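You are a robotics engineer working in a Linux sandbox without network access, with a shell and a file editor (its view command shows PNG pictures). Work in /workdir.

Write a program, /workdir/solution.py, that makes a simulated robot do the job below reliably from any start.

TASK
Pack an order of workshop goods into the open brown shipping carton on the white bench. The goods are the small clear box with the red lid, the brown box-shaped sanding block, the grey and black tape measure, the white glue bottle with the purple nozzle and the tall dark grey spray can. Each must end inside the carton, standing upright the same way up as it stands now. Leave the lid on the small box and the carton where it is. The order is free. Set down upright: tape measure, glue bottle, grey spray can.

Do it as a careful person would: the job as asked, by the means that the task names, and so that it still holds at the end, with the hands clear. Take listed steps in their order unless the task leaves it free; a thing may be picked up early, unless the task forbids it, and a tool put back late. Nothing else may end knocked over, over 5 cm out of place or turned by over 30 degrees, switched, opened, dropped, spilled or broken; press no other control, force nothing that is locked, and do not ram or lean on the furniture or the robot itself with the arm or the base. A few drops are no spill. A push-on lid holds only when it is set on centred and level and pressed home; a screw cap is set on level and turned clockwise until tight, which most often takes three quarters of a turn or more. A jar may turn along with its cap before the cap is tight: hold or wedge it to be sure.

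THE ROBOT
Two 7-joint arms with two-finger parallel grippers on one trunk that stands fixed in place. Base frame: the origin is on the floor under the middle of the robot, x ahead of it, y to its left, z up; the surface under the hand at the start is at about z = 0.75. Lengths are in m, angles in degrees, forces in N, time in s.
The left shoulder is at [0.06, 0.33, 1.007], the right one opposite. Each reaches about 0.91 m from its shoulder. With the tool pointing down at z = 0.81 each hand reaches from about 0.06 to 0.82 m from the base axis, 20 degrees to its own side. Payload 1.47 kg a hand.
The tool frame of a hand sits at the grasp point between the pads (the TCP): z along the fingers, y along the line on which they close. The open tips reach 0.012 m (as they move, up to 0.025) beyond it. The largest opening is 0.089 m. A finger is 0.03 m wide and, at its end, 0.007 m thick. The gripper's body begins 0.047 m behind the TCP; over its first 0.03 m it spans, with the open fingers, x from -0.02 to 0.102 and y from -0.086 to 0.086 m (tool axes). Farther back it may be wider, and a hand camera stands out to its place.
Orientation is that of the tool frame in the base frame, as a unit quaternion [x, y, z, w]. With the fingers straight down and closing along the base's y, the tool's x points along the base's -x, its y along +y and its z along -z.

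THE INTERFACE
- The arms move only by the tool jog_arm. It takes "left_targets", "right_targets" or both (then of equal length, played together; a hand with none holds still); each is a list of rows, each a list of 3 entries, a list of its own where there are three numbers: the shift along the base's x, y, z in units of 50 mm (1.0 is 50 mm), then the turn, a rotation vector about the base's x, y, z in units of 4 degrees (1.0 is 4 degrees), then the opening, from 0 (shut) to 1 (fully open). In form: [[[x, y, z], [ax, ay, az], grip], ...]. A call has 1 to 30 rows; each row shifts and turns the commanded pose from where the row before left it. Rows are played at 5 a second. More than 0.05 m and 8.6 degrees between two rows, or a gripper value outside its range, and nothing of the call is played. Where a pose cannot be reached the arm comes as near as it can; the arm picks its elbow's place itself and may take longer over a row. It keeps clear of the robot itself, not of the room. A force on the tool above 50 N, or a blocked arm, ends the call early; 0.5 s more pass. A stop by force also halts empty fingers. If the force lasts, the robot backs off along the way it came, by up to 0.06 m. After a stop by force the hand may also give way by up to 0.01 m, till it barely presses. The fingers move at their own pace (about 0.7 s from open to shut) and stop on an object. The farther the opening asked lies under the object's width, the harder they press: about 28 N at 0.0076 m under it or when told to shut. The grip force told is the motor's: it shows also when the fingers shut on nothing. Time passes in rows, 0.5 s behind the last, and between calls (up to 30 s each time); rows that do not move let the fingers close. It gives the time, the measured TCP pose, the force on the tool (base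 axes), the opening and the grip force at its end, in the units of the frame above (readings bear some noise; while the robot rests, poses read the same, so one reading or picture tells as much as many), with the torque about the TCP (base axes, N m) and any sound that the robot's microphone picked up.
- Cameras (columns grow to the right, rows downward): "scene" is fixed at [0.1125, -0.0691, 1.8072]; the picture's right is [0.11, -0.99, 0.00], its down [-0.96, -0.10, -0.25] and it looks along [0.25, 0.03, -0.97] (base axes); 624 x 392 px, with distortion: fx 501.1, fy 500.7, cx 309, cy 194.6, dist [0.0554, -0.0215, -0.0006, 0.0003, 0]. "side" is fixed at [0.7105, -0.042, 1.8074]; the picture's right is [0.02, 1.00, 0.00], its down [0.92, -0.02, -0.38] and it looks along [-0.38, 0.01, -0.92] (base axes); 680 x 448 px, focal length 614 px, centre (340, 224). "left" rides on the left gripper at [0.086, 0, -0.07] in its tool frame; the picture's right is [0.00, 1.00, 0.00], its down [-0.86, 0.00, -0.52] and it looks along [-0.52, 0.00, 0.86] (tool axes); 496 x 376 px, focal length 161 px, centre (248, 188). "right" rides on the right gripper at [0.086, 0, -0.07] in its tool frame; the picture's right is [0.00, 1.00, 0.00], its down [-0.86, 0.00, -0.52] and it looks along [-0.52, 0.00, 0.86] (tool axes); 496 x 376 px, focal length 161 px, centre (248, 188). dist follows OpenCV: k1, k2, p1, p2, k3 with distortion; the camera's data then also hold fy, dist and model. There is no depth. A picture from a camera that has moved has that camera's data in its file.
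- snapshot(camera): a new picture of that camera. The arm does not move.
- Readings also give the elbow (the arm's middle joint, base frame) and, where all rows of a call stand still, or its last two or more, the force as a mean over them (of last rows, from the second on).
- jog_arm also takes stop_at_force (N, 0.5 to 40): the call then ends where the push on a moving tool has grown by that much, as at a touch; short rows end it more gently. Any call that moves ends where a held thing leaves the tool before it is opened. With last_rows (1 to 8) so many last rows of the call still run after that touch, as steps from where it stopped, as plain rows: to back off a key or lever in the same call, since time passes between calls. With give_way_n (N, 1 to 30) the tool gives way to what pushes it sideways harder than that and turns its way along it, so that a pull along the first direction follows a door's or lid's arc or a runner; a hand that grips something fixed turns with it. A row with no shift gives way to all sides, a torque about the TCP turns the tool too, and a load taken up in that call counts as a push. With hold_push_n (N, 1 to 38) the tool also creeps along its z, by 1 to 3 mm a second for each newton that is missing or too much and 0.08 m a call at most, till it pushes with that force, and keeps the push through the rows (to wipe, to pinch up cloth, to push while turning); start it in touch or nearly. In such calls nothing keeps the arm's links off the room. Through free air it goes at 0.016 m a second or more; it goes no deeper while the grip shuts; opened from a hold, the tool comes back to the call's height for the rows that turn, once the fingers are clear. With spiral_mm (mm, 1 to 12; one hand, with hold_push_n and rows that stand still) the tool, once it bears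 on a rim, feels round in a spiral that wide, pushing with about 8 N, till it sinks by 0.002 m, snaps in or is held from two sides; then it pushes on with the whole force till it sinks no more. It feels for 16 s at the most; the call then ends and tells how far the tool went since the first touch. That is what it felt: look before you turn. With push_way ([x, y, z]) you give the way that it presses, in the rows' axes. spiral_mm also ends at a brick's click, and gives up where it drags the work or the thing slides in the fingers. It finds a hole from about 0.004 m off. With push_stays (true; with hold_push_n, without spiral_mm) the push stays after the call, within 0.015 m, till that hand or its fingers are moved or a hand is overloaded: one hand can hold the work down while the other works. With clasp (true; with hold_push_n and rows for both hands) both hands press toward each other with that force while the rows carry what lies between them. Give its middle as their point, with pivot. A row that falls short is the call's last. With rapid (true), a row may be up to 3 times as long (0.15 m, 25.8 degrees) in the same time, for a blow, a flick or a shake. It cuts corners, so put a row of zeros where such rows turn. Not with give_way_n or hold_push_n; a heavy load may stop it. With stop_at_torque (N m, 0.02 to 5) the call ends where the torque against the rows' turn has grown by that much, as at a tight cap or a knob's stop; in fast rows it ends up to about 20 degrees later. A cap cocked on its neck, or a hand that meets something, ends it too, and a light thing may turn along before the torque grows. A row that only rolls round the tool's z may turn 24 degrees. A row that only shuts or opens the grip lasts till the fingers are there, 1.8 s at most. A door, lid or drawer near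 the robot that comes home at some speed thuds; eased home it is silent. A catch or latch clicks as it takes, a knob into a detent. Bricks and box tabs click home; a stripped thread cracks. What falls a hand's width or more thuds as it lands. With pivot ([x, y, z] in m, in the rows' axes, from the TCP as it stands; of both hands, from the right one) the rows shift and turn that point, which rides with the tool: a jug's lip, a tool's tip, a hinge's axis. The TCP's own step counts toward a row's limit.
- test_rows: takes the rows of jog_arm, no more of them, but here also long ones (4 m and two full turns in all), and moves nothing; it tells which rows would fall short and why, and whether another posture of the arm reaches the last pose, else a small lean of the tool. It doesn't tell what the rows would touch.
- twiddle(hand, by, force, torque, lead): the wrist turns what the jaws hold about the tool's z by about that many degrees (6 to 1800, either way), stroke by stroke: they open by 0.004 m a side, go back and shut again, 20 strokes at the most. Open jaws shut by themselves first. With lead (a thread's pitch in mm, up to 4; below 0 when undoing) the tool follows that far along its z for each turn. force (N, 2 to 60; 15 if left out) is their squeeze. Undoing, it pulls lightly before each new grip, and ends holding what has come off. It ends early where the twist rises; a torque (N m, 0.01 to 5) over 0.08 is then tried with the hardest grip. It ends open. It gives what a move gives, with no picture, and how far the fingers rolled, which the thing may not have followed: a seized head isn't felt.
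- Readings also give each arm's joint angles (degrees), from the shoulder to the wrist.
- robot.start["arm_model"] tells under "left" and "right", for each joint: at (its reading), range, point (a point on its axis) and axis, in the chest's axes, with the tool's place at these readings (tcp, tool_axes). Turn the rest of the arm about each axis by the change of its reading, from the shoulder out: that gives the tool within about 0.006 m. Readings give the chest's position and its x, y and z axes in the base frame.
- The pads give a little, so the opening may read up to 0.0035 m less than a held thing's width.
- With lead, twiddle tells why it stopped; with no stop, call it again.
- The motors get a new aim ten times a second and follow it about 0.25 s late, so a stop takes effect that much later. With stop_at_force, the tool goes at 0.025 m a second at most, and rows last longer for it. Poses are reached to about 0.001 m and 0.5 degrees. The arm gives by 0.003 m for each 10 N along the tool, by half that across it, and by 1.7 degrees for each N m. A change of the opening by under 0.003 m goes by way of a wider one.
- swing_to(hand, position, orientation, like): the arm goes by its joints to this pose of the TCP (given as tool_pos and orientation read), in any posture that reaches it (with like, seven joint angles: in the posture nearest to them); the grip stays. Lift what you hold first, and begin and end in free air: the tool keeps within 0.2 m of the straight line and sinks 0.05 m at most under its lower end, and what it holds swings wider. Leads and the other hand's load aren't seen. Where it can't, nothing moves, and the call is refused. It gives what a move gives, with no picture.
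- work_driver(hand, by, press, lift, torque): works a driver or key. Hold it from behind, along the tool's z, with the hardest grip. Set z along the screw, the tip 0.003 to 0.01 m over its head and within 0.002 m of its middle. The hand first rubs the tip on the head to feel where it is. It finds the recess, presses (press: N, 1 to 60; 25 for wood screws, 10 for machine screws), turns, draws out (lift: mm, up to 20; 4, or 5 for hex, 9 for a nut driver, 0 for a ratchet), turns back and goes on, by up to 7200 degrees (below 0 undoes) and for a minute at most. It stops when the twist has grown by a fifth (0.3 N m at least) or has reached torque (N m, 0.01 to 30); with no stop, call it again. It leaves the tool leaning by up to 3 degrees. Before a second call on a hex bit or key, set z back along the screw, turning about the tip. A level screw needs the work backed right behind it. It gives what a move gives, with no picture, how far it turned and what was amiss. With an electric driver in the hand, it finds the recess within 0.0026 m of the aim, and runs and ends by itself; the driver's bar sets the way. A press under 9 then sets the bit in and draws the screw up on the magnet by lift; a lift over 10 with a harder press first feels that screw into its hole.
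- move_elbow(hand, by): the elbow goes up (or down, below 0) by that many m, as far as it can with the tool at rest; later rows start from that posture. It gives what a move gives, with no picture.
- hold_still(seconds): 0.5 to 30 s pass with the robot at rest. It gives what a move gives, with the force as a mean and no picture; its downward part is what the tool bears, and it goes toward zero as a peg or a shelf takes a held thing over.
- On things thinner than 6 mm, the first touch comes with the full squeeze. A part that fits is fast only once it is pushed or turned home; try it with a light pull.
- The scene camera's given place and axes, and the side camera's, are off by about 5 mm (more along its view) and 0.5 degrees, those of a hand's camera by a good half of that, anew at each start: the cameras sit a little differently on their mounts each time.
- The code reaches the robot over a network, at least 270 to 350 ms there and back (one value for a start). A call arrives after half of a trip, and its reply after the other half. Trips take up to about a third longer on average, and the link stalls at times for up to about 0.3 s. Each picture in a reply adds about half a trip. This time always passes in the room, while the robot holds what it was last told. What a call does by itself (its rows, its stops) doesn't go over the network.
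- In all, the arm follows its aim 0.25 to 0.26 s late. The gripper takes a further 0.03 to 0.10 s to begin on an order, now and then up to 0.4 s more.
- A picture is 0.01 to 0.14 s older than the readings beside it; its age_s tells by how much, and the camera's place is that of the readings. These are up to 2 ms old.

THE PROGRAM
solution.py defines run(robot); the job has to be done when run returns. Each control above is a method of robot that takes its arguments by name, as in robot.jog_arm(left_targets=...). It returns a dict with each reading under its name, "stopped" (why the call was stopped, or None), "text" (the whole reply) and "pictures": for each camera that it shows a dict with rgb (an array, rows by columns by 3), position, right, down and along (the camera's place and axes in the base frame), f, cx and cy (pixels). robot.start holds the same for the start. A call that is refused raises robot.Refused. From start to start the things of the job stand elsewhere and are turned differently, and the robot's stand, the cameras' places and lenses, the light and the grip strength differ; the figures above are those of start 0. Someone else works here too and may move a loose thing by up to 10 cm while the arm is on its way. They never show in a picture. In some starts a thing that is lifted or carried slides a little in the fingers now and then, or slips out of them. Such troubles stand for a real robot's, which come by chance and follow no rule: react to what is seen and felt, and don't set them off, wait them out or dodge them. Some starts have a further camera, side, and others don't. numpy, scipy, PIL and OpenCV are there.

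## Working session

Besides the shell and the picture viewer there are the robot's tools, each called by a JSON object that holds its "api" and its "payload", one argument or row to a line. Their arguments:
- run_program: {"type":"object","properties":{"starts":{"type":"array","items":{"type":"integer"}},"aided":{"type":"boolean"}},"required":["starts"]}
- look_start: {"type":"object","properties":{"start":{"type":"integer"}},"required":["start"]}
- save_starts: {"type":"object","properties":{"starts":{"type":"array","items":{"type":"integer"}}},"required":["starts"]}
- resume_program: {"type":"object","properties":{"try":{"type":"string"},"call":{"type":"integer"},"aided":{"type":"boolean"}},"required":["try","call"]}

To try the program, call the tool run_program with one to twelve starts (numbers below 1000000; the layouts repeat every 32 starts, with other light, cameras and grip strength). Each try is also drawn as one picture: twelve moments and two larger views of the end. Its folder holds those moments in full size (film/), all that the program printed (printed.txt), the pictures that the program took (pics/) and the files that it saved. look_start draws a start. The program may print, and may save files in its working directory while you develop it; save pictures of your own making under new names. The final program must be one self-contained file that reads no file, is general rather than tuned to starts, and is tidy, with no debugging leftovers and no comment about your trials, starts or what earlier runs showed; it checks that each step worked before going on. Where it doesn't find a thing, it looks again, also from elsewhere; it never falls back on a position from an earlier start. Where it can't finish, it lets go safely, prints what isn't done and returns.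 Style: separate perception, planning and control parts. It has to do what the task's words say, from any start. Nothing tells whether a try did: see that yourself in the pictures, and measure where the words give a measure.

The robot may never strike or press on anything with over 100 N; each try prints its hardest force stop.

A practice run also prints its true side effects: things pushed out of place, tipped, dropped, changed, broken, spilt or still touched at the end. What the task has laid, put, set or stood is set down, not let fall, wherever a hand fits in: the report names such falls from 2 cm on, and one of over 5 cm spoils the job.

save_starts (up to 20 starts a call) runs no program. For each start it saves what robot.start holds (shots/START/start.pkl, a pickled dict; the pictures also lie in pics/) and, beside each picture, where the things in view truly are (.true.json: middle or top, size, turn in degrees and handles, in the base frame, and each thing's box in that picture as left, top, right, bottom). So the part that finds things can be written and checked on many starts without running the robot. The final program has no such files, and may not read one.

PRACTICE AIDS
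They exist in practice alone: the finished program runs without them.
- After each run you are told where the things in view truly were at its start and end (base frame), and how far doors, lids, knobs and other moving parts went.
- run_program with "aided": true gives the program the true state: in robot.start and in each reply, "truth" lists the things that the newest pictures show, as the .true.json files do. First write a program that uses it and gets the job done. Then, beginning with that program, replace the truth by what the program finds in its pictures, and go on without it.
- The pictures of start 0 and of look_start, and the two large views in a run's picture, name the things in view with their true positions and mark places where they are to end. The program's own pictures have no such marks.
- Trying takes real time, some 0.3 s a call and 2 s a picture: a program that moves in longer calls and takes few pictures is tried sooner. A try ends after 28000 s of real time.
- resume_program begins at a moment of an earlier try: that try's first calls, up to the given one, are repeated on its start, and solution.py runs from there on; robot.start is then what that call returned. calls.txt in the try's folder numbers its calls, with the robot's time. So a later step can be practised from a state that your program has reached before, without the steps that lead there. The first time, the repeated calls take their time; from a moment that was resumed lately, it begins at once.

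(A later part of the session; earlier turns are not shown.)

```bash
cd /workdir && cat src/30_plan.py
```

```text
# ======================================================================================
# Planning
# ======================================================================================

TRAVEL_Z = BENCH_Z + 0.255  # what travels keeps above this, over the carton and the can
STRETCH_SPARE = 0.014       # the arm never straightens by more than its span less this
AMPLE, ENOUGH, LEAST = 0.025, 0.008, 0.003  # clearances: more is no better; wanted; less is not tried
COLUMN_STEPS = np.array([0.0, 0.1, 0.3, 0.5, 0.7, 0.86, 1.0])
SIDE_STEPS = np.array([0.0, 0.7, 1.0, 1.0, 1.0, 1.0, 1.0])


@dataclass(frozen=True, eq=False)
class Move:
    """The hand's ways, with and without a thing, from its place of rest (first pose) up to travel height."""
    hand: str
    thing: Thing
    grip: Grip
    loaded: np.ndarray
    empty: np.ndarray
    room: float
    merit: float


def grip_pose(thing, grip):
    """The tool pose for a grip, or None if the hand would not come from above with level fingers."""
    axes = thing.axes @ tool_axes([0, 0, 0, grip.heading + grip.askew, grip.lean])
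    return tool_pose(thing.to_world(grip.point), axes) if abs(axes[2, 1]) < 0.1 and axes[2, 2] < -0.6 else None


def in_hand(name, grip):
    """The held thing in the tool frame."""
    axes = tool_axes([0, 0, 0, grip.heading, grip.lean]).T
    return Thing(name, axes @ np.subtract(grip.push, grip.point), axes)


def carried(held, pose):
    axes = tool_axes(pose)
    return Thing(held.name, axes @ held.origin + pose[:3], axes @ held.axes)


def release_opening(grip):
    return min(grip.width + 0.02, MAX_OPENING)


def place_balls(poses, balls):
    centres = balls[:, :3] @ np.swapaxes(tool_axes(poses), -1, -2) + poses[..., None, :3]
    return np.concatenate([centres, np.broadcast_to(balls[:, 3:], centres.shape[:-1] + (1,))], -1)


def load_balls(held):
    balls = held.kind.balls()
    return np.c_[held.to_world(balls[:, :3]), balls[:, 3]]


def lowest(balls):
    return (balls[..., 2] - balls[..., 3]).min(-1)


def shortfall(poses, held):
    """How far the hand, with what it holds, is under travel height."""
    balls = hand_balls(0.05) if held is None else np.vstack([hand_balls(0.05), load_balls(held)])
    return TRAVEL_Z - lowest(place_balls(poses, balls))


def room_for(balls, obstacles):
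    """The least distance of each set of balls (last two axes) from the obstacles."""
    room = np.full(balls.shape[:-2], 1.0)
    for obstacle in obstacles:
        room = np.minimum(room, (obstacle.distance(balls[..., :3]) - balls[..., 3]).min(-1))
    return room


def away_from(obstacles, point):
    """The level direction in which the nearest obstacle is left behind."""
    ways = ring(1, 1, 1, 0, 5)
    balls = np.c_[point + 0.03 * ways, np.zeros(len(ways))]
    return ways[room_for(balls[:, None], obstacles).argmax()]


def varied_grips(picks, count):
    """The grips of the best picks, of which no two hold the thing alike."""
    varied = {}
    for pick in picks:
        if pick.merit > picks[0].merit - 0.012:
            point = (rot_z(-pick.grip.heading) @ pick.grip.point).round(3) + 0.0
            varied.setdefault((pick.grip.lean, *point), pick.grip)
    return list(varied.values())[:count]


def others(things, *names):
    return [thing for name, thing in things.items() if name not in names]


class Planner:
    def __init__(self, arms):
        self.arms = arms
        self.mishaps = []  # tool poses that could not be reached or gave no hold

    def packer(self, carton):
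        return min(HANDS, key=lambda hand: np.linalg.norm(self.arms[hand].shoulder - carton.origin))

    def doubt(self, poses):
        """How much clearance it is worth to keep away from earlier mishaps."""
        total = np.zeros(poses.shape[:-1])
        for mishap in self.mishaps:
            total += 0.02 * ((np.linalg.norm(poses[..., :3] - mishap[:3], axis=-1) < 0.035)
                             & (np.abs(wrap(poses[..., 3:] - mishap[3:])).max(-1) < 0.6))
        return total

    def within_reach(self, hand, poses):
        """The poses, drawn in toward the shoulder as far as the arm needs at their height."""
        arm, poses = self.arms[hand], poses.copy()
        for _ in range(3):
            wrist = arm.solve(poses)[1] - arm.shoulder
            allowed = np.sqrt(np.maximum((arm.span - STRETCH_SPARE) ** 2 - wrist[..., 2] ** 2, 0))
            excess = np.maximum(np.hypot(wrist[..., 0], wrist[..., 1]) - allowed, 0)
            poses[..., :2] -= excess[..., None] * unit(wrist[..., :2])
        return poses

    def arm_balls(self, hand, poses, opening):
        """Balls over hand, wrist and forearm, and whether the arm takes these poses with ease."""
        arm, fingers = self.arms[hand], tool_axes(poses)[..., 2]
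        joints, wrist, forearm = arm.solve(poses)
        across = unit(np.cross(forearm, fingers))
        links = [(wrist, 0.043), (wrist + 0.045 * across, 0.04), (wrist - 0.045 * across, 0.04),
                 (0.5 * (wrist + poses[..., :3] - 0.19 * fingers), 0.04)]
        links += [(wrist - back * forearm, 0.048) for back in (0.05, 0.1, 0.15, 0.2)]
        links = np.stack([np.concatenate([c, np.full(c.shape[:-1] + (1,), r)], -1) for c, r in links], -2)
        balls = np.concatenate([place_balls(poses, hand_balls(opening)), links], -2)
        spare = np.radians(8)
        easy = ((joints > arm.limits[:, 0] + spare) & (joints < arm.limits[:, 1] - spare)).all(-1)
        easy &= (joints[..., 3] < np.radians(168)) & (joints[..., 5] > np.radians(15))
        easy &= np.abs(joints[..., 4]) < np.radians(100)
        easy &= np.linalg.norm(wrist - arm.shoulder, axis=-1) < arm.span - STRETCH_SPARE + 0.003
        easy &= (balls[..., :-4, 0] - balls[..., :-4, 3]).min(-1) > arm.shoulder[0] + 0.075
        return balls, easy & (lowest(balls) > BENCH_Z + 0.003)

    def columns(self, hand, poses, held, aside=(0.0, 0.0, 0.0)):
        """Ways up from these poses to travel height, which may step aside at first."""
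        columns = np.repeat(poses[:, None], len(COLUMN_STEPS), 1)
        columns[..., 2] += shortfall(poses, held)[:, None] * COLUMN_STEPS
        columns[..., :3] += SIDE_STEPS[:, None] * np.asarray(aside)[..., None, :]
        columns[:, 2:] = self.within_reach(hand, columns[:, 2:])
        return columns

    def swept(self, hand, columns, held, opening):
        """For each column: the balls that arm and load sweep, and whether the arm can follow it."""
        balls, easy = self.arm_balls(hand, columns, opening)
        if held is not None:
            balls = np.concatenate([balls, place_balls(columns, load_balls(held))], -2)
        return balls.reshape(len(columns), -1, 4).astype(np.float32), easy.all(-1)

    def pick(self, hand, thing, grip, obstacles):
        """The way to pick a thing up with this grip, drawing it out from under an overhang if need be."""
        pose, held = grip_pose(thing, grip), in_hand(thing.name, grip)
        if pose is None:
            return None
        empty = self.columns(hand, pose[None], held)
        balls, easy = self.swept(hand, empty, None, grip.opening)
        room = min(room_for(balls, obstacles)[0], AMPLE)
        if not easy[0] or room < LEAST:
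            return None
        pulls = np.array([0, 0.025, 0.05])
        loaded = self.columns(hand, np.tile(pose, (3, 1)), held, pulls[:, None] * away_from(obstacles, thing.middle))
        balls, easy = self.swept(hand, loaded[:, 1:], held, grip.width)
        rooms = np.where(easy, np.minimum(room_for(balls, obstacles), room), 0)
        best = np.argmax(rooms - 0.1 * pulls)
        if rooms[best] < LEAST:
            return None
        slant = np.linalg.norm(loaded[best, -1, :2] - pose[:2])
        merit = rooms[best] - grip.cost - 0.03 * slant - 0.001 * np.cos(pose[3]) - self.doubt(pose)
        return Move(hand, thing, grip, loaded[best], empty[0], rooms[best], merit)

    def picks(self, hand, thing, obstacles, need=LEAST):
        """The ways to pick a thing up, the best first."""
        moves = [self.pick(hand, thing, grip, obstacles)
                 for grip in (thing.kind.grips if thing.upright else thing.kind.righting)]
        return sorted((move for move in moves if move and move.room >= need), key=lambda move: -move.merit)

    def places(self, hand, name, grip, spots, obstacles):
        """The ways to stand a held thing on spots (x, y, z, yaw), with the balls that each sweeps."""
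        held, opening = in_hand(name, grip), release_opening(grip)
        offset = rot_z(spots[:, 3]) @ np.subtract(grip.point, grip.push)
        poses = np.c_[spots[:, :3] + offset, spots[:, 3] + grip.heading, np.full(len(spots), grip.lean)]
        balls, easy = self.swept(hand, poses[:, None], held, opening)
        keep = easy & (room_for(balls, obstacles) > LEAST)
        if not keep.any():
            return []
        backward = -0.02 * (abs(grip.lean) > 0.9) * tool_axes(poses[keep])[..., 2] * [1, 1, 0]
        columns = self.columns(hand, poses[keep], held, backward)
        balls, easy = self.swept(hand, columns, held, opening)
        rooms = np.minimum(room_for(balls, obstacles), AMPLE)
        slants = np.linalg.norm(columns[:, -1, :2] - columns[:, 0, :2], axis=1)
        merits = rooms - grip.cost - 0.03 * slants - self.doubt(poses[keep])
        return [(Move(hand, standing(name, *spot), grip, column, column, room, merit), swept)
                for spot, column, room, merit, swept, ok in zip(spots[keep], columns, rooms, merits, balls, easy)
                if ok and room > LEAST]

    def carton_places(self, hand, name, grips, carton, obstacles, count=200):
        """A varied choice of ways to stand a thing in the carton."""
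        walls, slim = carton.kind.solids[0], name in ("glue", "can")
        shares = grid((-1, -1, 0), (1, 1, 0), 0.1 if name == "box" else 0.125)
        turns = np.radians(range(0, 360, 30 if slim else 15))
        margin = KINDS[name].solids[0].half_y + ENOUGH
        feet = carton.to_world(shares * [walls.half_x - margin, walls.half_y - margin, 0] + CARTON_FLOOR * UP)
        found = []
        for grip in grips:
            spots = np.c_[np.repeat(feet, len(turns), 0), np.tile(carton.yaw + turns - grip.heading, len(feet))]
            found += self.places(hand, name, grip, spots, [carton] + obstacles)
        found.sort(key=lambda f: -f[0].merit)
        for cell in (0.008, 0.016, 0.024, 0.032, 0.045, 0.06):
            varied = {}
            for move, swept in found:
                turn = 0 if slim else round(2 * wrap(move.thing.yaw - carton.yaw, np.pi))
                varied.setdefault((*np.round(move.thing.origin[:2] / cell), turn), (move, swept))
            if len(varied) <= count:
                break
        return list(varied.values())

    def packing(self, hand, choices, carton, obstacles, beam=600):
        """Places for things, in order, so that each one and the hand keep clear of the earlier ones.

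        choices is a list of (name, grips). If not all fit, as many as do are returned.
        """
        options = []
        plans, merits = np.zeros((1, 0), int), np.zeros((1, 0))
        for name, grips in choices:
            found = self.carton_places(hand, name, grips, carton, obstacles)
            if not found:
                break
            swept = np.array([balls for _, balls in found])
            alone = np.array([move.room for move, _ in found])
            rooms = np.tile(alone, (len(plans), 1))
            for earlier, chosen in zip(options, plans.T):
                low = swept[:, lowest(np.swapaxes(swept, 0, 1)) < BENCH_Z + earlier[0].thing.kind.height + 0.04]
                gaps = {i: room_for(low, [earlier[i].thing]) for i in set(chosen)}
                rooms = np.minimum(rooms, [gaps[i] for i in chosen])
            merit = rooms - alone + [move.merit for move, _ in found]
            total = merits.sum(1)[:, None] + merit + 3 * np.minimum(merits.min(1, initial=1)[:, None], merit)
            total = np.where(rooms > LEAST, total, -np.inf)
            total += np.random.default_rng(0).uniform(0, 0.002, total.shape)  # keeps ties varied
            best = np.argsort(-total, axis=None)[:beam]
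            rows, columns = np.unravel_index(best[np.isfinite(total.ravel()[best])], total.shape)
            if not len(rows):
                break
            options.append([move for move, _ in found])
            plans, merits = np.c_[plans[rows], columns], np.c_[merits[rows], merit[rows, columns]]
        return [option[i] for option, i in zip(options, plans[0])]

    def route(self, hand, start, goal, held=None):
        """Poses from start to goal at travel height, turning the way the wrist allows; and if they are easy."""
        best = None
        for extra in (0, -2 * np.pi, 2 * np.pi):
            poses = np.linspace(start, np.r_[goal[:3], start[3] + wrap(goal[3] - start[3]) + extra, goal[4]], 25)
            poses[1:-1, 2] += np.maximum(shortfall(poses[1:-1], held), 0)
            poses[1:-1] = self.within_reach(hand, poses[1:-1])
            joints = np.unwrap(self.arms[hand].solve(poses)[0], axis=0)
            roll = np.abs(joints[:, 6]).max()
            if best is None or roll < best[0] - 0.1:
                smooth = np.abs(np.diff(joints, axis=0)).max() < 0.4 and roll < np.radians(176)
                best = roll, poses[1:], smooth and np.abs(joints[:, 4]).max() < np.radians(115)
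        return best[1:]

    def lookout(self, hand, place, lean=0.35):
        """A pose with the hand's camera high above a place (x, y)."""
        outward = unit(np.subtract(place, self.arms[hand].shoulder[:2]))
        back = HandCamera.PLACE[0] * np.cos(lean) + HandCamera.PLACE[2] * np.sin(lean)
        pose = np.r_[place - back * outward, BENCH_Z + 0.39, np.arctan2(outward[1], outward[0]), lean]
        return self.within_reach(hand, pose[None])[0]

    def carton_place(self, things, name, grips, waiting):
        """Where to stand a thing in the carton, and how many of the waiting things will not fit after it."""
        carton = things["carton"]
        hand, choices = self.packer(carton), [(name, grips)]
        for later in waiting:
            picks = self.picks(hand, things[later], [carton], ENOUGH) if things[later].upright else []
            plain = [grip for grip in KINDS[later].grips if grip.cost < 0.002 and grip.heading == 0]
            choices.append((later, varied_grips(picks, 3) or plain))
        inside = [thing for thing in others(things, "carton", name, *waiting) if lies_in(carton, thing.origin)]
        plan = self.packing(hand, choices, carton, inside)
        return plan[0] if plan else None, len(choices) - len(plan)

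    def bench_place(self, things, pick, places):
        """Where to stand a picked thing on the bench so that the packing hand takes it with ease."""
        name, obstacles = pick.thing.name, others(things, pick.thing.name)
        free = np.minimum(room_for(np.c_[places + 0.02 * UP, 0 * places[:, 0]][:, None], obstacles), 0.14)
        liking = 0.15 * free - 0.02 * np.linalg.norm(places[:, :2] - [0.36, 0], axis=1)
        turns = np.radians(range(0, 360, 20))
        for place in places[np.argsort(-liking)[:12]]:
            spots = np.c_[np.tile(place, (len(turns), 1)), turns]
            moves = [move for move, _ in self.places(pick.hand, name, pick.grip, spots, obstacles)]
            moves.sort(key=lambda m: 0.002 * abs(wrap(m.loaded[0, 3] - pick.loaded[0, 3])) - m.merit)
            for move in moves[:6]:
                easy = self.route(pick.hand, pick.loaded[-1], move.loaded[-1], in_hand(name, pick.grip))[1]
                if move.room > 0.015 and easy and self.picks(self.packer(things["carton"]), move.thing, obstacles, 0.02):
                    return move
        return None

    def relay(self, things, name, places, need):
        """A pick by either hand and a place on the bench for it."""
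        picks = [pick for hand in HANDS for pick in self.picks(hand, things[name], others(things, name), need)]
        for pick in sorted(picks, key=lambda move: -move.merit)[:8]:
            put = self.bench_place(things, pick, places)
            if put:
                return pick, put
        return None

    def next_transfer(self, things, waiting, places):
        """The next pick and place: into the carton if possible, else upright onto a better place on the bench."""
        hand = self.packer(things["carton"])
        for need, may_not_fit in ((ENOUGH, 0), (LEAST, 0), (LEAST, len(waiting))):
            stuck = []
            for name in waiting:
                thing, rest = things[name], [other for other in waiting if other != name]
                picks = self.picks(hand, thing, others(things, name), need) if thing.upright else []
                if picks:
                    put, left_over = self.carton_place(things, name, varied_grips(picks, 4), rest)
                    if put and left_over <= may_not_fit and put.room >= need:
                        return next(pick for pick in picks if pick.grip is put.grip), put
                frees = any(self.picks(h, things[other], others(things, other, name), need)
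                            for other in stuck for h in HANDS)
                awkward = not picks or picks[0].grip.cost > 0.002
                transfer = self.relay(things, name, places, need) if awkward or frees else None
                if transfer:
                    return transfer
                if not picks:
                    stuck.append(name)
        return None
```

```bash
cd /workdir && cat src/20_perception.py
```

```text
# ======================================================================================
# Perception
# ======================================================================================

# Colours as logarithms of their ratio to the bench top: brightness, warmth (red less blue) and
# tint (red and blue less green); first the usual values, then their spread.
PALETTE = {
    "bench": ((-0.05, 0.0, -0.006), (0.25, 0.025, 0.013)),
    "shade": ((-0.55, -0.02, 0.003), (0.25, 0.03, 0.014)),
    "floor": ((-0.8, 0.03, 0.01), (0.4, 0.035, 0.02)),
    "fibre": ((-0.6, 0.308, -0.058), (0.2, 0.025, 0.016)),
    "brown": ((-0.9, 0.11, 0.0), (0.5, 0.035, 0.018)),
    "cork": ((-0.6, 0.215, -0.018), (0.4, 0.03, 0.016)),
    "black": ((-1.2, -0.12, 0.052), (0.45, 0.04, 0.02)),
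    "green": ((-1.1, -0.135, -0.02), (0.45, 0.04, 0.02)),
    "white": ((-0.15, -0.04, 0.022), (0.3, 0.025, 0.015)),
    "purple": ((-0.8, -0.26, 0.55), (0.35, 0.07, 0.16)),
    "red": ((-0.85, 0.32, 0.45), (0.35, 0.09, 0.1)),
    "red glare": ((-0.2, 0.15, 0.21), (0.25, 0.06, 0.06)),
}
CONVINCING = {"box": 0.33, "block": 0.36, "tape": 0.45, "glue": 0.26, "can": 0.26, "carton": 0.24}
WORK_AREA = np.array([[0.17, -0.62], [0.92, 0.62]])
DIRECTIONS = np.array([[np.cos(a), np.sin(a)] for a in (np.arange(20) + 0.37) * np.pi / 10], np.float32)
NEIGHBOURS = np.array([[x, y, a] for x in (0, -1, 1) for y in (0, -1, 1) for a in (0, -1, 1)], float)


def grid(low, high, step):
    axes = [np.arange(a, b + 1e-9, step) for a, b in zip(low, high)]
    return np.stack(np.meshgrid(*axes), -1).reshape(-1, len(axes))


def put(points, spots):
    """The points (K, 3) set on each spot (x, y, z, yaw): an array (N, K, 3)."""
    return (points @ rot_z(-spots[:, 3]) + spots[:, None, :3]).astype(np.float32)


def sample(image, pixels):
    flat = pixels.reshape(-1, 2).astype(np.float32)
    padded = np.pad(flat, ((0, -len(flat) % 1024), (0, 0))).reshape(-1, 1024, 2)
    values = cv2.remap(image, padded, None, cv2.INTER_LINEAR)
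    return values.reshape((-1,) + image.shape[2:])[:len(flat)].reshape(pixels.shape[:-1] + image.shape[2:])


def smoothed(picture):
    return cv2.GaussianBlur(picture["rgb"].astype(np.float32), (0, 0), 0.7)


def to_pixels(picture, points):
    """Pixels, and pixels to the metre there, for points in the camera's axes; those behind it land far outside."""
    scale = picture["f"] / np.maximum(points[..., 2], 0.004)
    return points[..., :2] * scale[..., None] + np.float32([picture["cx"] - 0.5, picture["cy"] - 0.5]), scale


def hand_outlines(opening, held):
    """The convex pieces of the hand and its load that its own camera sees, in the tool frame."""
    tip, half = finger_reach(opening), opening / 2
    pieces = [[[x, y, z] for x in (-0.1, 0.04) for y in (-0.1, 0.1) for z in (-0.083, -0.076)]]
    for s in (1, -1):
        knuckle = [[x, s * (half + y), tip - 0.045] for x in (-0.017, 0.017) for y in (-0.002, 0.017)]
        pieces += [knuckle + [[x, s * (half + y), tip + 0.001] for x in (-0.016, 0.016) for y in (-0.0015, 0.009)],
                   knuckle + [[x, s * y, tip - 0.085] for x in (-0.02, 0.024) for y in (0.01, 0.06 + 0.38 * opening)]]
    if held is not None:
        pieces += [held.to_world(loft(*[(s.half_x + 0.008, s.half_y + 0.008, s.radius, z)
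                                        for z in (s.bottom - 0.02, s.top + 0.005)])) for s in held.kind.solids]
    return [np.array(piece) for piece in pieces]


class HandCamera:
    """What is learnt about one hand's camera from pictures of the bench taken with open fingers."""
    PLACE = np.array([0.086, 0.0, -0.07])
    AXES = np.array([[0, 1, 0], [-0.8566, 0, -0.516], [-0.516, 0, 0.8566]]).T

    def __init__(self, pictures):
        self.bench_colour = self.measure_bench(pictures)
        self.offset = self.measure_offset(pictures)

    @staticmethod
    def measure_bench(pictures):
        """The bench top's colour: it is the larger and brighter part of the work area."""
        points, colours = grid((0.3, -0.4, BENCH_Z), (0.8, 0.4, BENCH_Z), 0.015), []
        for picture in pictures:
            axes = np.array([picture["right"], picture["down"], picture["along"]]).T
            pixels = to_pixels(picture, (points - picture["position"]) @ axes)[0]
            above_fingers = (pixels > 0).all(1) & (pixels < [2 * picture["cx"] - 1, picture["cy"] + 20]).all(1)
            colours.append(sample(smoothed(picture), pixels[above_fingers]))
        colours = np.vstack(colours)
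        colours = colours[colours[:, 2] >= np.percentile(colours[:, 2], 55)]
        unclipped = colours[colours.max(1) <= max(244, np.percentile(colours.max(1), 15))]
        return np.float32(np.median(unclipped / unclipped[:, 2:], axis=0) * np.median(colours[:, 2]))

    @classmethod
    def measure_offset(cls, pictures):
        """How far the camera sits off its stated place, in its own axes: the pads' edges show it."""
        half, tip = 0.045, 0.0115
        edges = [((-0.015, half, -0.022), (-0.015, half, 0.008), 10), ((-0.011, half, tip), (0.011, half, tip), 10),
                 ((0.014, half + 0.002, tip), (0.014, half + 0.005, tip), 5),
                 ((0.015, half + 0.0068, 0.008), (0.015, half + 0.0068, -0.003), 6)]
        points, outward = [], []
        for s in (1, -1):
            for first, last, count in edges:
                line = (np.linspace(first, last, count) * [1, s, 1] - cls.PLACE) @ cls.AXES
                along = unit(np.diff(to_pixels(pictures[0], line)[0][[0, -1]], axis=0)[0])
                points.append(line)
                outward += [s * along[::-1] * [1, -1]] * count
        points, outward = np.vstack(points), np.array(outward)
        levels = [np.log(smoothed(picture).mean(-1) + 6) for picture in pictures]
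        best = np.zeros(3)
        for leeway, step, gap in ((0.009, 0.001, 1.5), (0.001, 0.00025, 1.0)):
            offsets = best + grid([-leeway] * 3, [leeway] * 3, step)
            pixels = to_pixels(pictures[0], points - offsets[:, None])[0]
            steps = [sample(level, pixels + gap * outward) - sample(level, pixels - gap * outward) for level in levels]
            best = offsets[np.tanh(np.abs(steps) / 0.8).mean((0, 2)).argmax()]
        return best


class View:
    """A hand camera's picture as colour classes, without what the hand and its load hide."""

    def __init__(self, picture, camera, opening, held=None):
        self.picture = picture
        self.axes = np.array([picture["right"], picture["down"], picture["along"]], np.float32).T
        self.position = np.float32(picture["position"] + self.axes @ camera.offset)
        rgb = smoothed(picture)
        self.clear = np.pad(np.ones((rgb.shape[0] - 4, rgb.shape[1] - 4), np.float32), 2)
        for corners in hand_outlines(opening, held):
            pixels = to_pixels(picture, (corners - camera.PLACE) @ camera.AXES - camera.offset)[0]
            cv2.fillConvexPoly(self.clear, cv2.convexHull(pixels.round().astype(np.int32)), 0)
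        red, green, blue = np.moveaxis(np.log((rgb + 6) / (camera.bench_colour + 6)), -1, 0)
        bright = (red + green + blue) / 3
        self.shades = np.dstack([bright, (red - blue) / 2 + 0.11 * bright, (red + blue) / 2 - green - 0.02 * bright])
        odds = {name: (1 + (((self.shades - np.float32(usual)) / np.float32(spread)) ** 2).sum(-1) / 5) ** -4
                / np.prod(spread, dtype=np.float32) for name, (usual, spread) in PALETTE.items()}
        total = sum(odds.values()) + 0.3
        self.shares = {name: np.float32(value / total) for name, value in odds.items()}
        self.shares["red"] += self.shares.pop("red glare")
        self.ground = sum(self.shares[name] for name in ("bench", "shade", "brown", "fibre"))

    def project(self, points):
        return to_pixels(self.picture, (points - self.position) @ self.axes)

    def sees(self, points, pixels, carton):
        """1 where nothing known lies between the camera and the point."""
        seen = sample(self.clear, pixels)
        if carton is None:
            return seen
        walls, own = carton.kind.solids[0], carton.to_own(points)
        ray = carton.to_own(self.position) - own + 1e-9
        inside = walls.side_distance(own) < 0
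        half = np.where(inside[..., None], -0.003, 0.02) + [walls.half_x, walls.half_y]
        near, far = (-half - own[..., :2]) / ray[..., :2], (half - own[..., :2]) / ray[..., :2]
        enter, leave = np.minimum(near, far).max(-1), np.maximum(near, far).min(-1)
        rim = np.clip((walls.top - own[..., 2]) / np.maximum(ray[..., 2], 1e-6), 0, 1)
        return seen * np.where(inside, leave > rim, (enter > leave) | (leave < 0) | (enter > rim))

    def edge(self, inner, outer):
        """From 0 to 1: how much the colour changes between the two pixels."""
        step = np.linalg.norm((sample(self.shades, inner) - sample(self.shades, outer)) * [1, 2.5, 2.5], axis=-1)
        return step / (step + 0.25)

    def outline(self, corners, count):
        """Evenly spaced points (N, count, 3) round the silhouette of convex pieces (N, K, 3), their pixels,
        the outward directions there, and how far each silhouette reaches in the DIRECTIONS."""
        pixels = self.project(corners)[0]
        reach = pixels @ DIRECTIONS.T
        rows, farthest = np.arange(len(corners))[:, None], reach.argmax(1)
        hull, flat = corners[rows, farthest], pixels[rows, farthest]
        sides = np.roll(hull, -1, 1) - hull
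        lengths = np.linalg.norm(sides, axis=-1)
        ends = np.cumsum(lengths, 1)
        marks = ends[:, -1:] * (np.arange(count, dtype=np.float32) + 0.5) / count
        side = np.minimum((marks[..., None] > ends[:, None]).sum(-1), len(DIRECTIONS) - 1)
        share = 1 - (ends[rows, side] - marks) / np.maximum(lengths[rows, side], 1e-6)
        points = hull[rows, side] + share[..., None] * sides[rows, side]
        along = unit((np.roll(flat, -1, 1) - flat)[rows, side])
        return points, along[..., ::-1] * np.float32([1, -1]), reach.max(1)


class Rest:
    """One way in which a thing can rest on a level surface."""

    def __init__(self, name, turn=(0, 0)):
        kind = KINDS[name]
        self.name, self.axes = name, Rotation.from_euler("xy", turn, degrees=True).as_matrix()
        self.period = 2 * np.pi if any(turn) else kind.symmetry
        balls = kind.balls()
        self.origin = -self.axes @ UP * kind.height / 2
        self.origin[2] = -((balls[:, :3] @ self.axes.T)[:, 2] - balls[:, 3]).min()
        self.parts = [(colour, corners @ self.axes.T + self.origin) for colour, corners in kind.parts]

    def thing(self, spot):
        return Thing(self.name, rot_z(spot[3]) @ self.origin + spot[:3], rot_z(spot[3]) @ self.axes)

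    def spot(self, thing):
        turn = thing.axes @ self.axes.T
        return np.r_[thing.origin - turn @ self.origin, np.arctan2(turn[1, 0], turn[0, 0])]

    def votes(self, views, spots, carton):
        """A quick measure: how much of the right colour lies at a few points inside the thing."""
        total, weight = 0, 0
        for colour, corners in self.parts[:2]:
            middle = corners.mean(0)
            cores = put(0.35 * middle + 0.65 * corners[np.linspace(0, len(corners) - 1, 7).astype(int)], spots)
            for view in views:
                pixels = view.project(cores)[0]
                seen = view.sees(cores, pixels, carton)
                total, weight = total + (seen * sample(view.shares[colour], pixels)).sum(1), weight + seen.sum(1)
        return total / (weight + 3)

    def match(self, views, spots, carton, slack):
        """From 0 to 1, how well the thing's outline on each spot lies on borders of its colours, given
        an error of slack; and in how many views' worth it is seen."""
        total, weight, count = 0, 0, 40
        for view in views:
            outlines = [view.outline(put(corners, spots), count) for _, corners in self.parts]
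            for i, ((colour, _), (points, outward, _)) in enumerate(zip(self.parts, outlines)):
                pixels, scale = view.project(points)
                gap = np.maximum(slack * scale, 1.2)[..., None] * outward
                inner, outer = pixels - gap, pixels + gap
                seen = view.sees(points, outer, carton) * sample(view.clear, inner)
                for j, (other, _) in enumerate(self.parts):
                    if j > i or (j < i and other == colour):
                        seen = seen * (outer @ DIRECTIONS.T > outlines[j][2][:, None]).any(-1)
                share = view.shares[colour]
                within = 0.7 * sample(share, inner) + 0.3 * sample(share, 0.7 * inner + 0.3 * pixels.mean(1)[:, None])
                value = (0.5 * (within - sample(share, outer)) + 0.25 * within * sample(view.ground, outer)
                         + 0.5 * view.edge(inner, outer) * (0.3 + 0.7 * within))
                worth = self.worth[i] / count
                total, weight = total + worth * (seen * value).sum(1), weight + worth * seen.sum(1)
        return total / (weight + 0.15), weight

    @property
    def worth(self):
        sizes = np.array([np.ptp(corners, axis=0).sum() for _, corners in self.parts]) ** 0.7
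        return sizes / sizes.sum()


RESTS = {name: [Rest(name)] + [Rest(name, turn) for turn in KINDS[name].falls] for name in GOODS}


def climb(measure, spots, step, turn, rounds):
    """Moves each spot (x, y, z, yaw) to a near peak of measure(spots); returns the spots and the peaks."""
    moves = np.insert(NEIGHBOURS * [step, step, turn], 2, 0, axis=1)[NEIGHBOURS[:, 2] * (turn == 0) == 0]
    for _ in range(rounds):
        trials = spots[:, None] + moves
        values = measure(trials.reshape(-1, 4)).reshape(len(spots), -1)
        best = values.argmax(1)
        spots = trials[np.arange(len(spots)), best]
        if not best.any():
            break
    return spots, values.max(1)


def distinct(spots, values, count, apart, turn):
    """The best spots, of which no two are alike."""
    kept = []
    for spot in spots[np.argsort(-values)[:40 * count]]:
        if all(np.hypot(*(spot - k)[:2]) > apart or abs(wrap(spot[3] - k[3])) > turn for k in kept):
            kept.append(spot)
            if len(kept) == count:
                break
    return np.array(kept)


@dataclass(frozen=True)
class Sighting:
    thing: Thing
    quality: float
    cover: float

    @property
    def convincing(self):
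        return self.quality > CONVINCING[self.thing.name]


def on_surface(places, yaws, carton):
    """Spots at all places (x, y) and yaws, on the bench or on the carton's floor."""
    feet = np.c_[places, np.full(len(places), BENCH_Z)]
    feet[:, 2] += CARTON_FLOOR * lies_in(carton, feet)
    return np.c_[np.repeat(feet, len(yaws), 0), np.tile(yaws, len(feet))]


def centred(measure, spot, step, turn):
    """The middle of the peak of measure(spots) at the spot."""
    spots = spot + np.insert(grid([-2] * 3, [2] * 3, 1) * [step, step, turn], 2, 0, axis=1)
    values = measure(spots)
    return np.average(spots, axis=0, weights=np.exp((values - values.max()) / 0.015))


def settle(rest, views, spots, carton):
    """The best fit near any of the spots."""
    turns = rest.period > 0
    for slack, keep in ((0.006, 5), (0.003, 3), (0.002, 1)):
        spots, values = climb(lambda s: rest.match(views, s, carton, slack)[0], spots, 0.6 * slack, 15 * slack * turns, 5)
        spots = distinct(spots, values, keep, 0.006, 0.2)
    spot = centred(lambda s: rest.match(views, s, carton, 0.0025)[0], spots[0], 0.0017, 0.035 * turns)
    return Sighting(rest.thing(spot), values.max(), rest.match(views, spot[None], carton, 0.002)[1][0])


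def search(rest, views, carton, area=WORK_AREA, ruled_out=()):
    """The best fit of a thing that rests in this way anywhere in the area."""
    places = grid(*area, 0.012)
    for place in ruled_out:
        places = places[np.linalg.norm(places - place, axis=1) > 0.04]
    spots = on_surface(places, np.arange(0, max(rest.period, 0.1), np.pi / 8), carton)
    spots = spots[np.argsort(-rest.votes(views, spots, carton))[:1200]]
    spots = distinct(spots, rest.match(views, spots, carton, 0.009)[0], 12, 0.02, 0.7)
    return settle(rest, views, spots, carton)


def rectangle(half_x, half_y, z, count=12):
    """Points along a level rectangle's sides, and the outward directions there."""
    share = (np.arange(count) + 0.5) / count * 2 - 1
    sides = [(np.c_[np.full(count, s), share], (s, 0, 0)) for s in (1, -1)]
    sides += [(np.c_[share, np.full(count, s)], (0, s, 0)) for s in (1, -1)]
    return (np.vstack([np.c_[p * [half_x, half_y], np.full(count, z)] for p, _ in sides]),
            np.repeat([n for _, n in sides], count, 0))


def carton_bulk(views, spots):
    """How much of the carton's inside looks like cardboard, less how much around it does."""
    walls = KINDS["carton"].solids[0]
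    inside = np.vstack([rectangle(walls.half_x - 0.015, walls.half_y - 0.015, z, 4)[0] for z in (0.01, walls.top)])
    around = np.vstack([rectangle(walls.half_x + 0.05, walls.half_y + 0.05, z, 4)[0] for z in (0, walls.top)])
    score = 0
    for points, sign in ((put(inside, spots), 1), (put(around, spots), -0.5)):
        total, weight = 0, 0
        for view in views:
            pixels = view.project(points)[0]
            seen = sample(view.clear, pixels)
            total, weight = total + (seen * sample(view.shares["brown"], pixels)).sum(1), weight + seen.sum(1)
        score = score + sign * total / (weight + 8)
    return score


def carton_rim(views, spots, slack):
    """From 0 to 1, how well the rim lies on edges with cardboard on their inner side; and its cover."""
    walls = KINDS["carton"].solids[0]
    points, outward = rectangle(walls.half_x + 0.0035, walls.half_y + 0.0035, walls.top, 16)
    inner, outer = (put(points + way * (0.0035 + slack) * outward, spots) for way in (-1, 1))
    middle = put(points, spots)
    total, weight = 0, 0
    for view in views:
        a, b, c = (view.project(p)[0] for p in (inner, middle, outer))
        seen = sample(view.clear, a) * sample(view.clear, c) / len(points)
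        value = (view.edge(a, b) + view.edge(b, c)) / 2 * (0.3 + 0.7 * sample(view.shares["brown"], a))
        total, weight = total + (seen * value).sum(1), weight + seen.sum(1)
    return total / (weight + 0.15), weight


def settle_carton(views, spot, leeway):
    """The best fit of the carton's rim within leeway of the spot."""
    offsets = grid([-leeway] * 3, [leeway] * 3, 0.005)
    spots = spot + np.insert(offsets * [1, 1, 5], 2, 0, axis=1)
    spots = distinct(spots, carton_rim(views, spots, 0.005)[0], 6, 0.008, 0.05)
    for slack in (0.004, 0.002):
        spots, values = climb(lambda s: carton_rim(views, s, slack)[0], spots, 0.4 * slack, 2 * slack, 6)
    best = centred(lambda s: carton_rim(views, s, 0.003)[0], spots[values.argmax()], 0.0015, 0.008)
    return Sighting(standing("carton", *best), values.max(), carton_rim(views, best[None], 0.002)[1][0])


def search_carton(views):
    places, yaws = grid(*WORK_AREA, 0.025), np.arange(0, np.pi, np.pi / 15)
    spots = np.c_[np.repeat(places, len(yaws), 0), np.full(len(places) * len(yaws), BENCH_Z), np.tile(yaws, len(places))]
    seeds = distinct(spots, carton_bulk(views, spots), 3, 0.04, 0.3)
    seeds = climb(lambda s: carton_bulk(views, s), seeds, 0.008, 0.05, 6)[0]
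    found = [settle_carton(views, seed, 0.035) for seed in seeds]
    bulks = carton_bulk(views, np.array([np.r_[s.thing.origin, s.thing.yaw] for s in found]))
    return found[np.argmax(bulks + [s.quality for s in found])]


def rest_of(thing):
    return max(RESTS[thing.name], key=lambda rest: rest.axes[2] @ thing.axes[2])


def aligned(thing, earlier):
    """The thing with its own axes turned, as far as its symmetry allows, to those it had earlier."""
    rest = rest_of(thing)
    if rest is not rest_of(earlier):
        return thing
    spot, yaw = rest.spot(thing), rest.spot(earlier)[3]
    spot[3] = yaw + (wrap(spot[3] - yaw, rest.period) if rest.period else 0)
    return rest.thing(spot)


def shift_between(a, b):
    """The farthest that a thing's foot, top or side has moved from one place to the other."""
    solid = a.kind.solids[0]
    points = [[0, 0, 0], [0, 0, a.kind.height], [solid.half_x, 0, 0], [-solid.half_x, 0, 0]]
    return np.linalg.norm(a.to_world(points) - b.to_world(points), axis=1).max()


class Scene:
    """Where the carton and the goods are, by the latest pictures."""

    def __init__(self):
        self.things = {}
        self.ruled_out = {name: [] for name in GOODS}
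        self.recent_views = []

    @property
    def carton(self):
        return self.things["carton"]

    def packed(self, name):
        thing = self.things.get(name)
        return thing is not None and thing.upright and lies_in(self.carton, thing.origin)

    def remember(self, view):
        self.recent_views = self.recent_views[-15:] + [view]

    def find_carton(self, views):
        sighting = search_carton(views)
        if sighting.convincing:
            self.things["carton"] = sighting.thing
        return sighting.convincing

    def track_carton(self, views, leeway=0.02, tolerance=0.0):
        """Fits the carton anew; tells whether it was seen at about the place where it was."""
        sighting = settle_carton(views, np.r_[self.carton.origin, self.carton.yaw], leeway)
        if sighting.convincing and sighting.cover > 0.4 and shift_between(sighting.thing, self.carton) > tolerance:
            self.things["carton"] = sighting.thing
        return sighting.convincing

    def in_place(self, name, views):
        """How well the views show the thing just where it is thought to be."""
        rest = rest_of(self.things[name])
        quality, cover = rest.match(views, rest.spot(self.things[name])[None], self.carton, 0.003)
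        return Sighting(self.things[name], quality[0], cover[0])

    def refit(self, name, views):
        """The best fit right by the thing's last place."""
        rest = rest_of(self.things[name])
        sighting = settle(rest, views, rest.spot(self.things[name])[None], self.carton)
        return replace(sighting, thing=aligned(sighting.thing, self.things[name]))

    def nearby(self, name, views, rests):
        """The best fit within a hand's span of the thing's last place; a tie goes to that place."""
        last = self.things[name]
        area = np.clip(last.middle[:2] + [[-0.13], [0.13]], *WORK_AREA)
        here = self.refit(name, views)
        best = max((search(rest, views, self.carton, area) for rest in rests), key=lambda s: s.quality)
        margin = 0.01 if rest_of(best.thing) is rest_of(last) and not last.upright else 0.08
        if best.convincing and best.quality > here.quality + margin:
            return replace(best, thing=aligned(best.thing, last))
        return here

    def has_moved(self, name, view):
        """Whether a view from the gripping pose shows the thing elsewhere than expected, or not at all."""
        here = self.in_place(name, [view])
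        best = self.nearby(name, [view], [rest_of(here.thing)])
        elsewhere = best.quality > here.quality + 0.12 and shift_between(best.thing, here.thing) > 0.012
        return elsewhere or here.quality < 0.6 * CONVINCING[name]

    def find(self, name, views):
        """Searches the whole work area for a thing; forgets it if it is not seen."""
        found = [search(rest, views, self.carton, WORK_AREA, self.ruled_out[name]) for rest in RESTS[name]]
        best = max(found, key=lambda s: s.quality)
        self.things.pop(name, None)
        if best.quality > 0.85 * CONVINCING[name]:
            self.things[name] = best.thing

    def review(self, views):
        """Confirms each of the goods that the views cover well, and searches for the others."""
        for name in GOODS:
            if name in self.things:
                if self.in_place(name, views).cover < 1.2:
                    continue
                sighting = self.nearby(name, views, RESTS[name])
                if sighting.convincing:
                    self.note(sighting.thing)
                    continue
            self.find(name, views)

    def note(self, thing, tolerance=0.014):
        """Takes over a new place of a thing unless it merely confirms the known one."""
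        if shift_between(thing, self.things[thing.name]) > tolerance:
            self.things[thing.name] = thing

    def watch(self, names, view):
        """Notes if any of these things is plainly seen at another place than the known one."""
        for name in names:
            here = self.in_place(name, [view])
            if here.cover > 0.6 and not here.convincing:
                sighting = self.nearby(name, [view], [rest_of(here.thing)])
                if sighting.quality > CONVINCING[name] + 0.1 and sighting.cover > 0.6:
                    self.note(sighting.thing, 0.02)

    def bare_places(self):
        """Places before the robot where some recent picture showed nothing but bench top all round."""
        places = grid((0.31, -0.32, BENCH_Z), (0.55, 0.36, BENCH_Z), 0.04)
        points = places[:, None] + np.vstack([ring(r, r, r, 0, 3) for r in (0.02, 0.055)])
        bare = np.zeros(points.shape[:2])
        for view in self.recent_views:
            pixels = view.project(points)[0]
            share = view.shares["bench"] + view.shares["shade"] + view.shares["white"]
            bare = np.maximum(bare, view.sees(points, pixels, self.carton) * sample(share, pixels))
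        return places[(bare > 0.7).all(1)]
```

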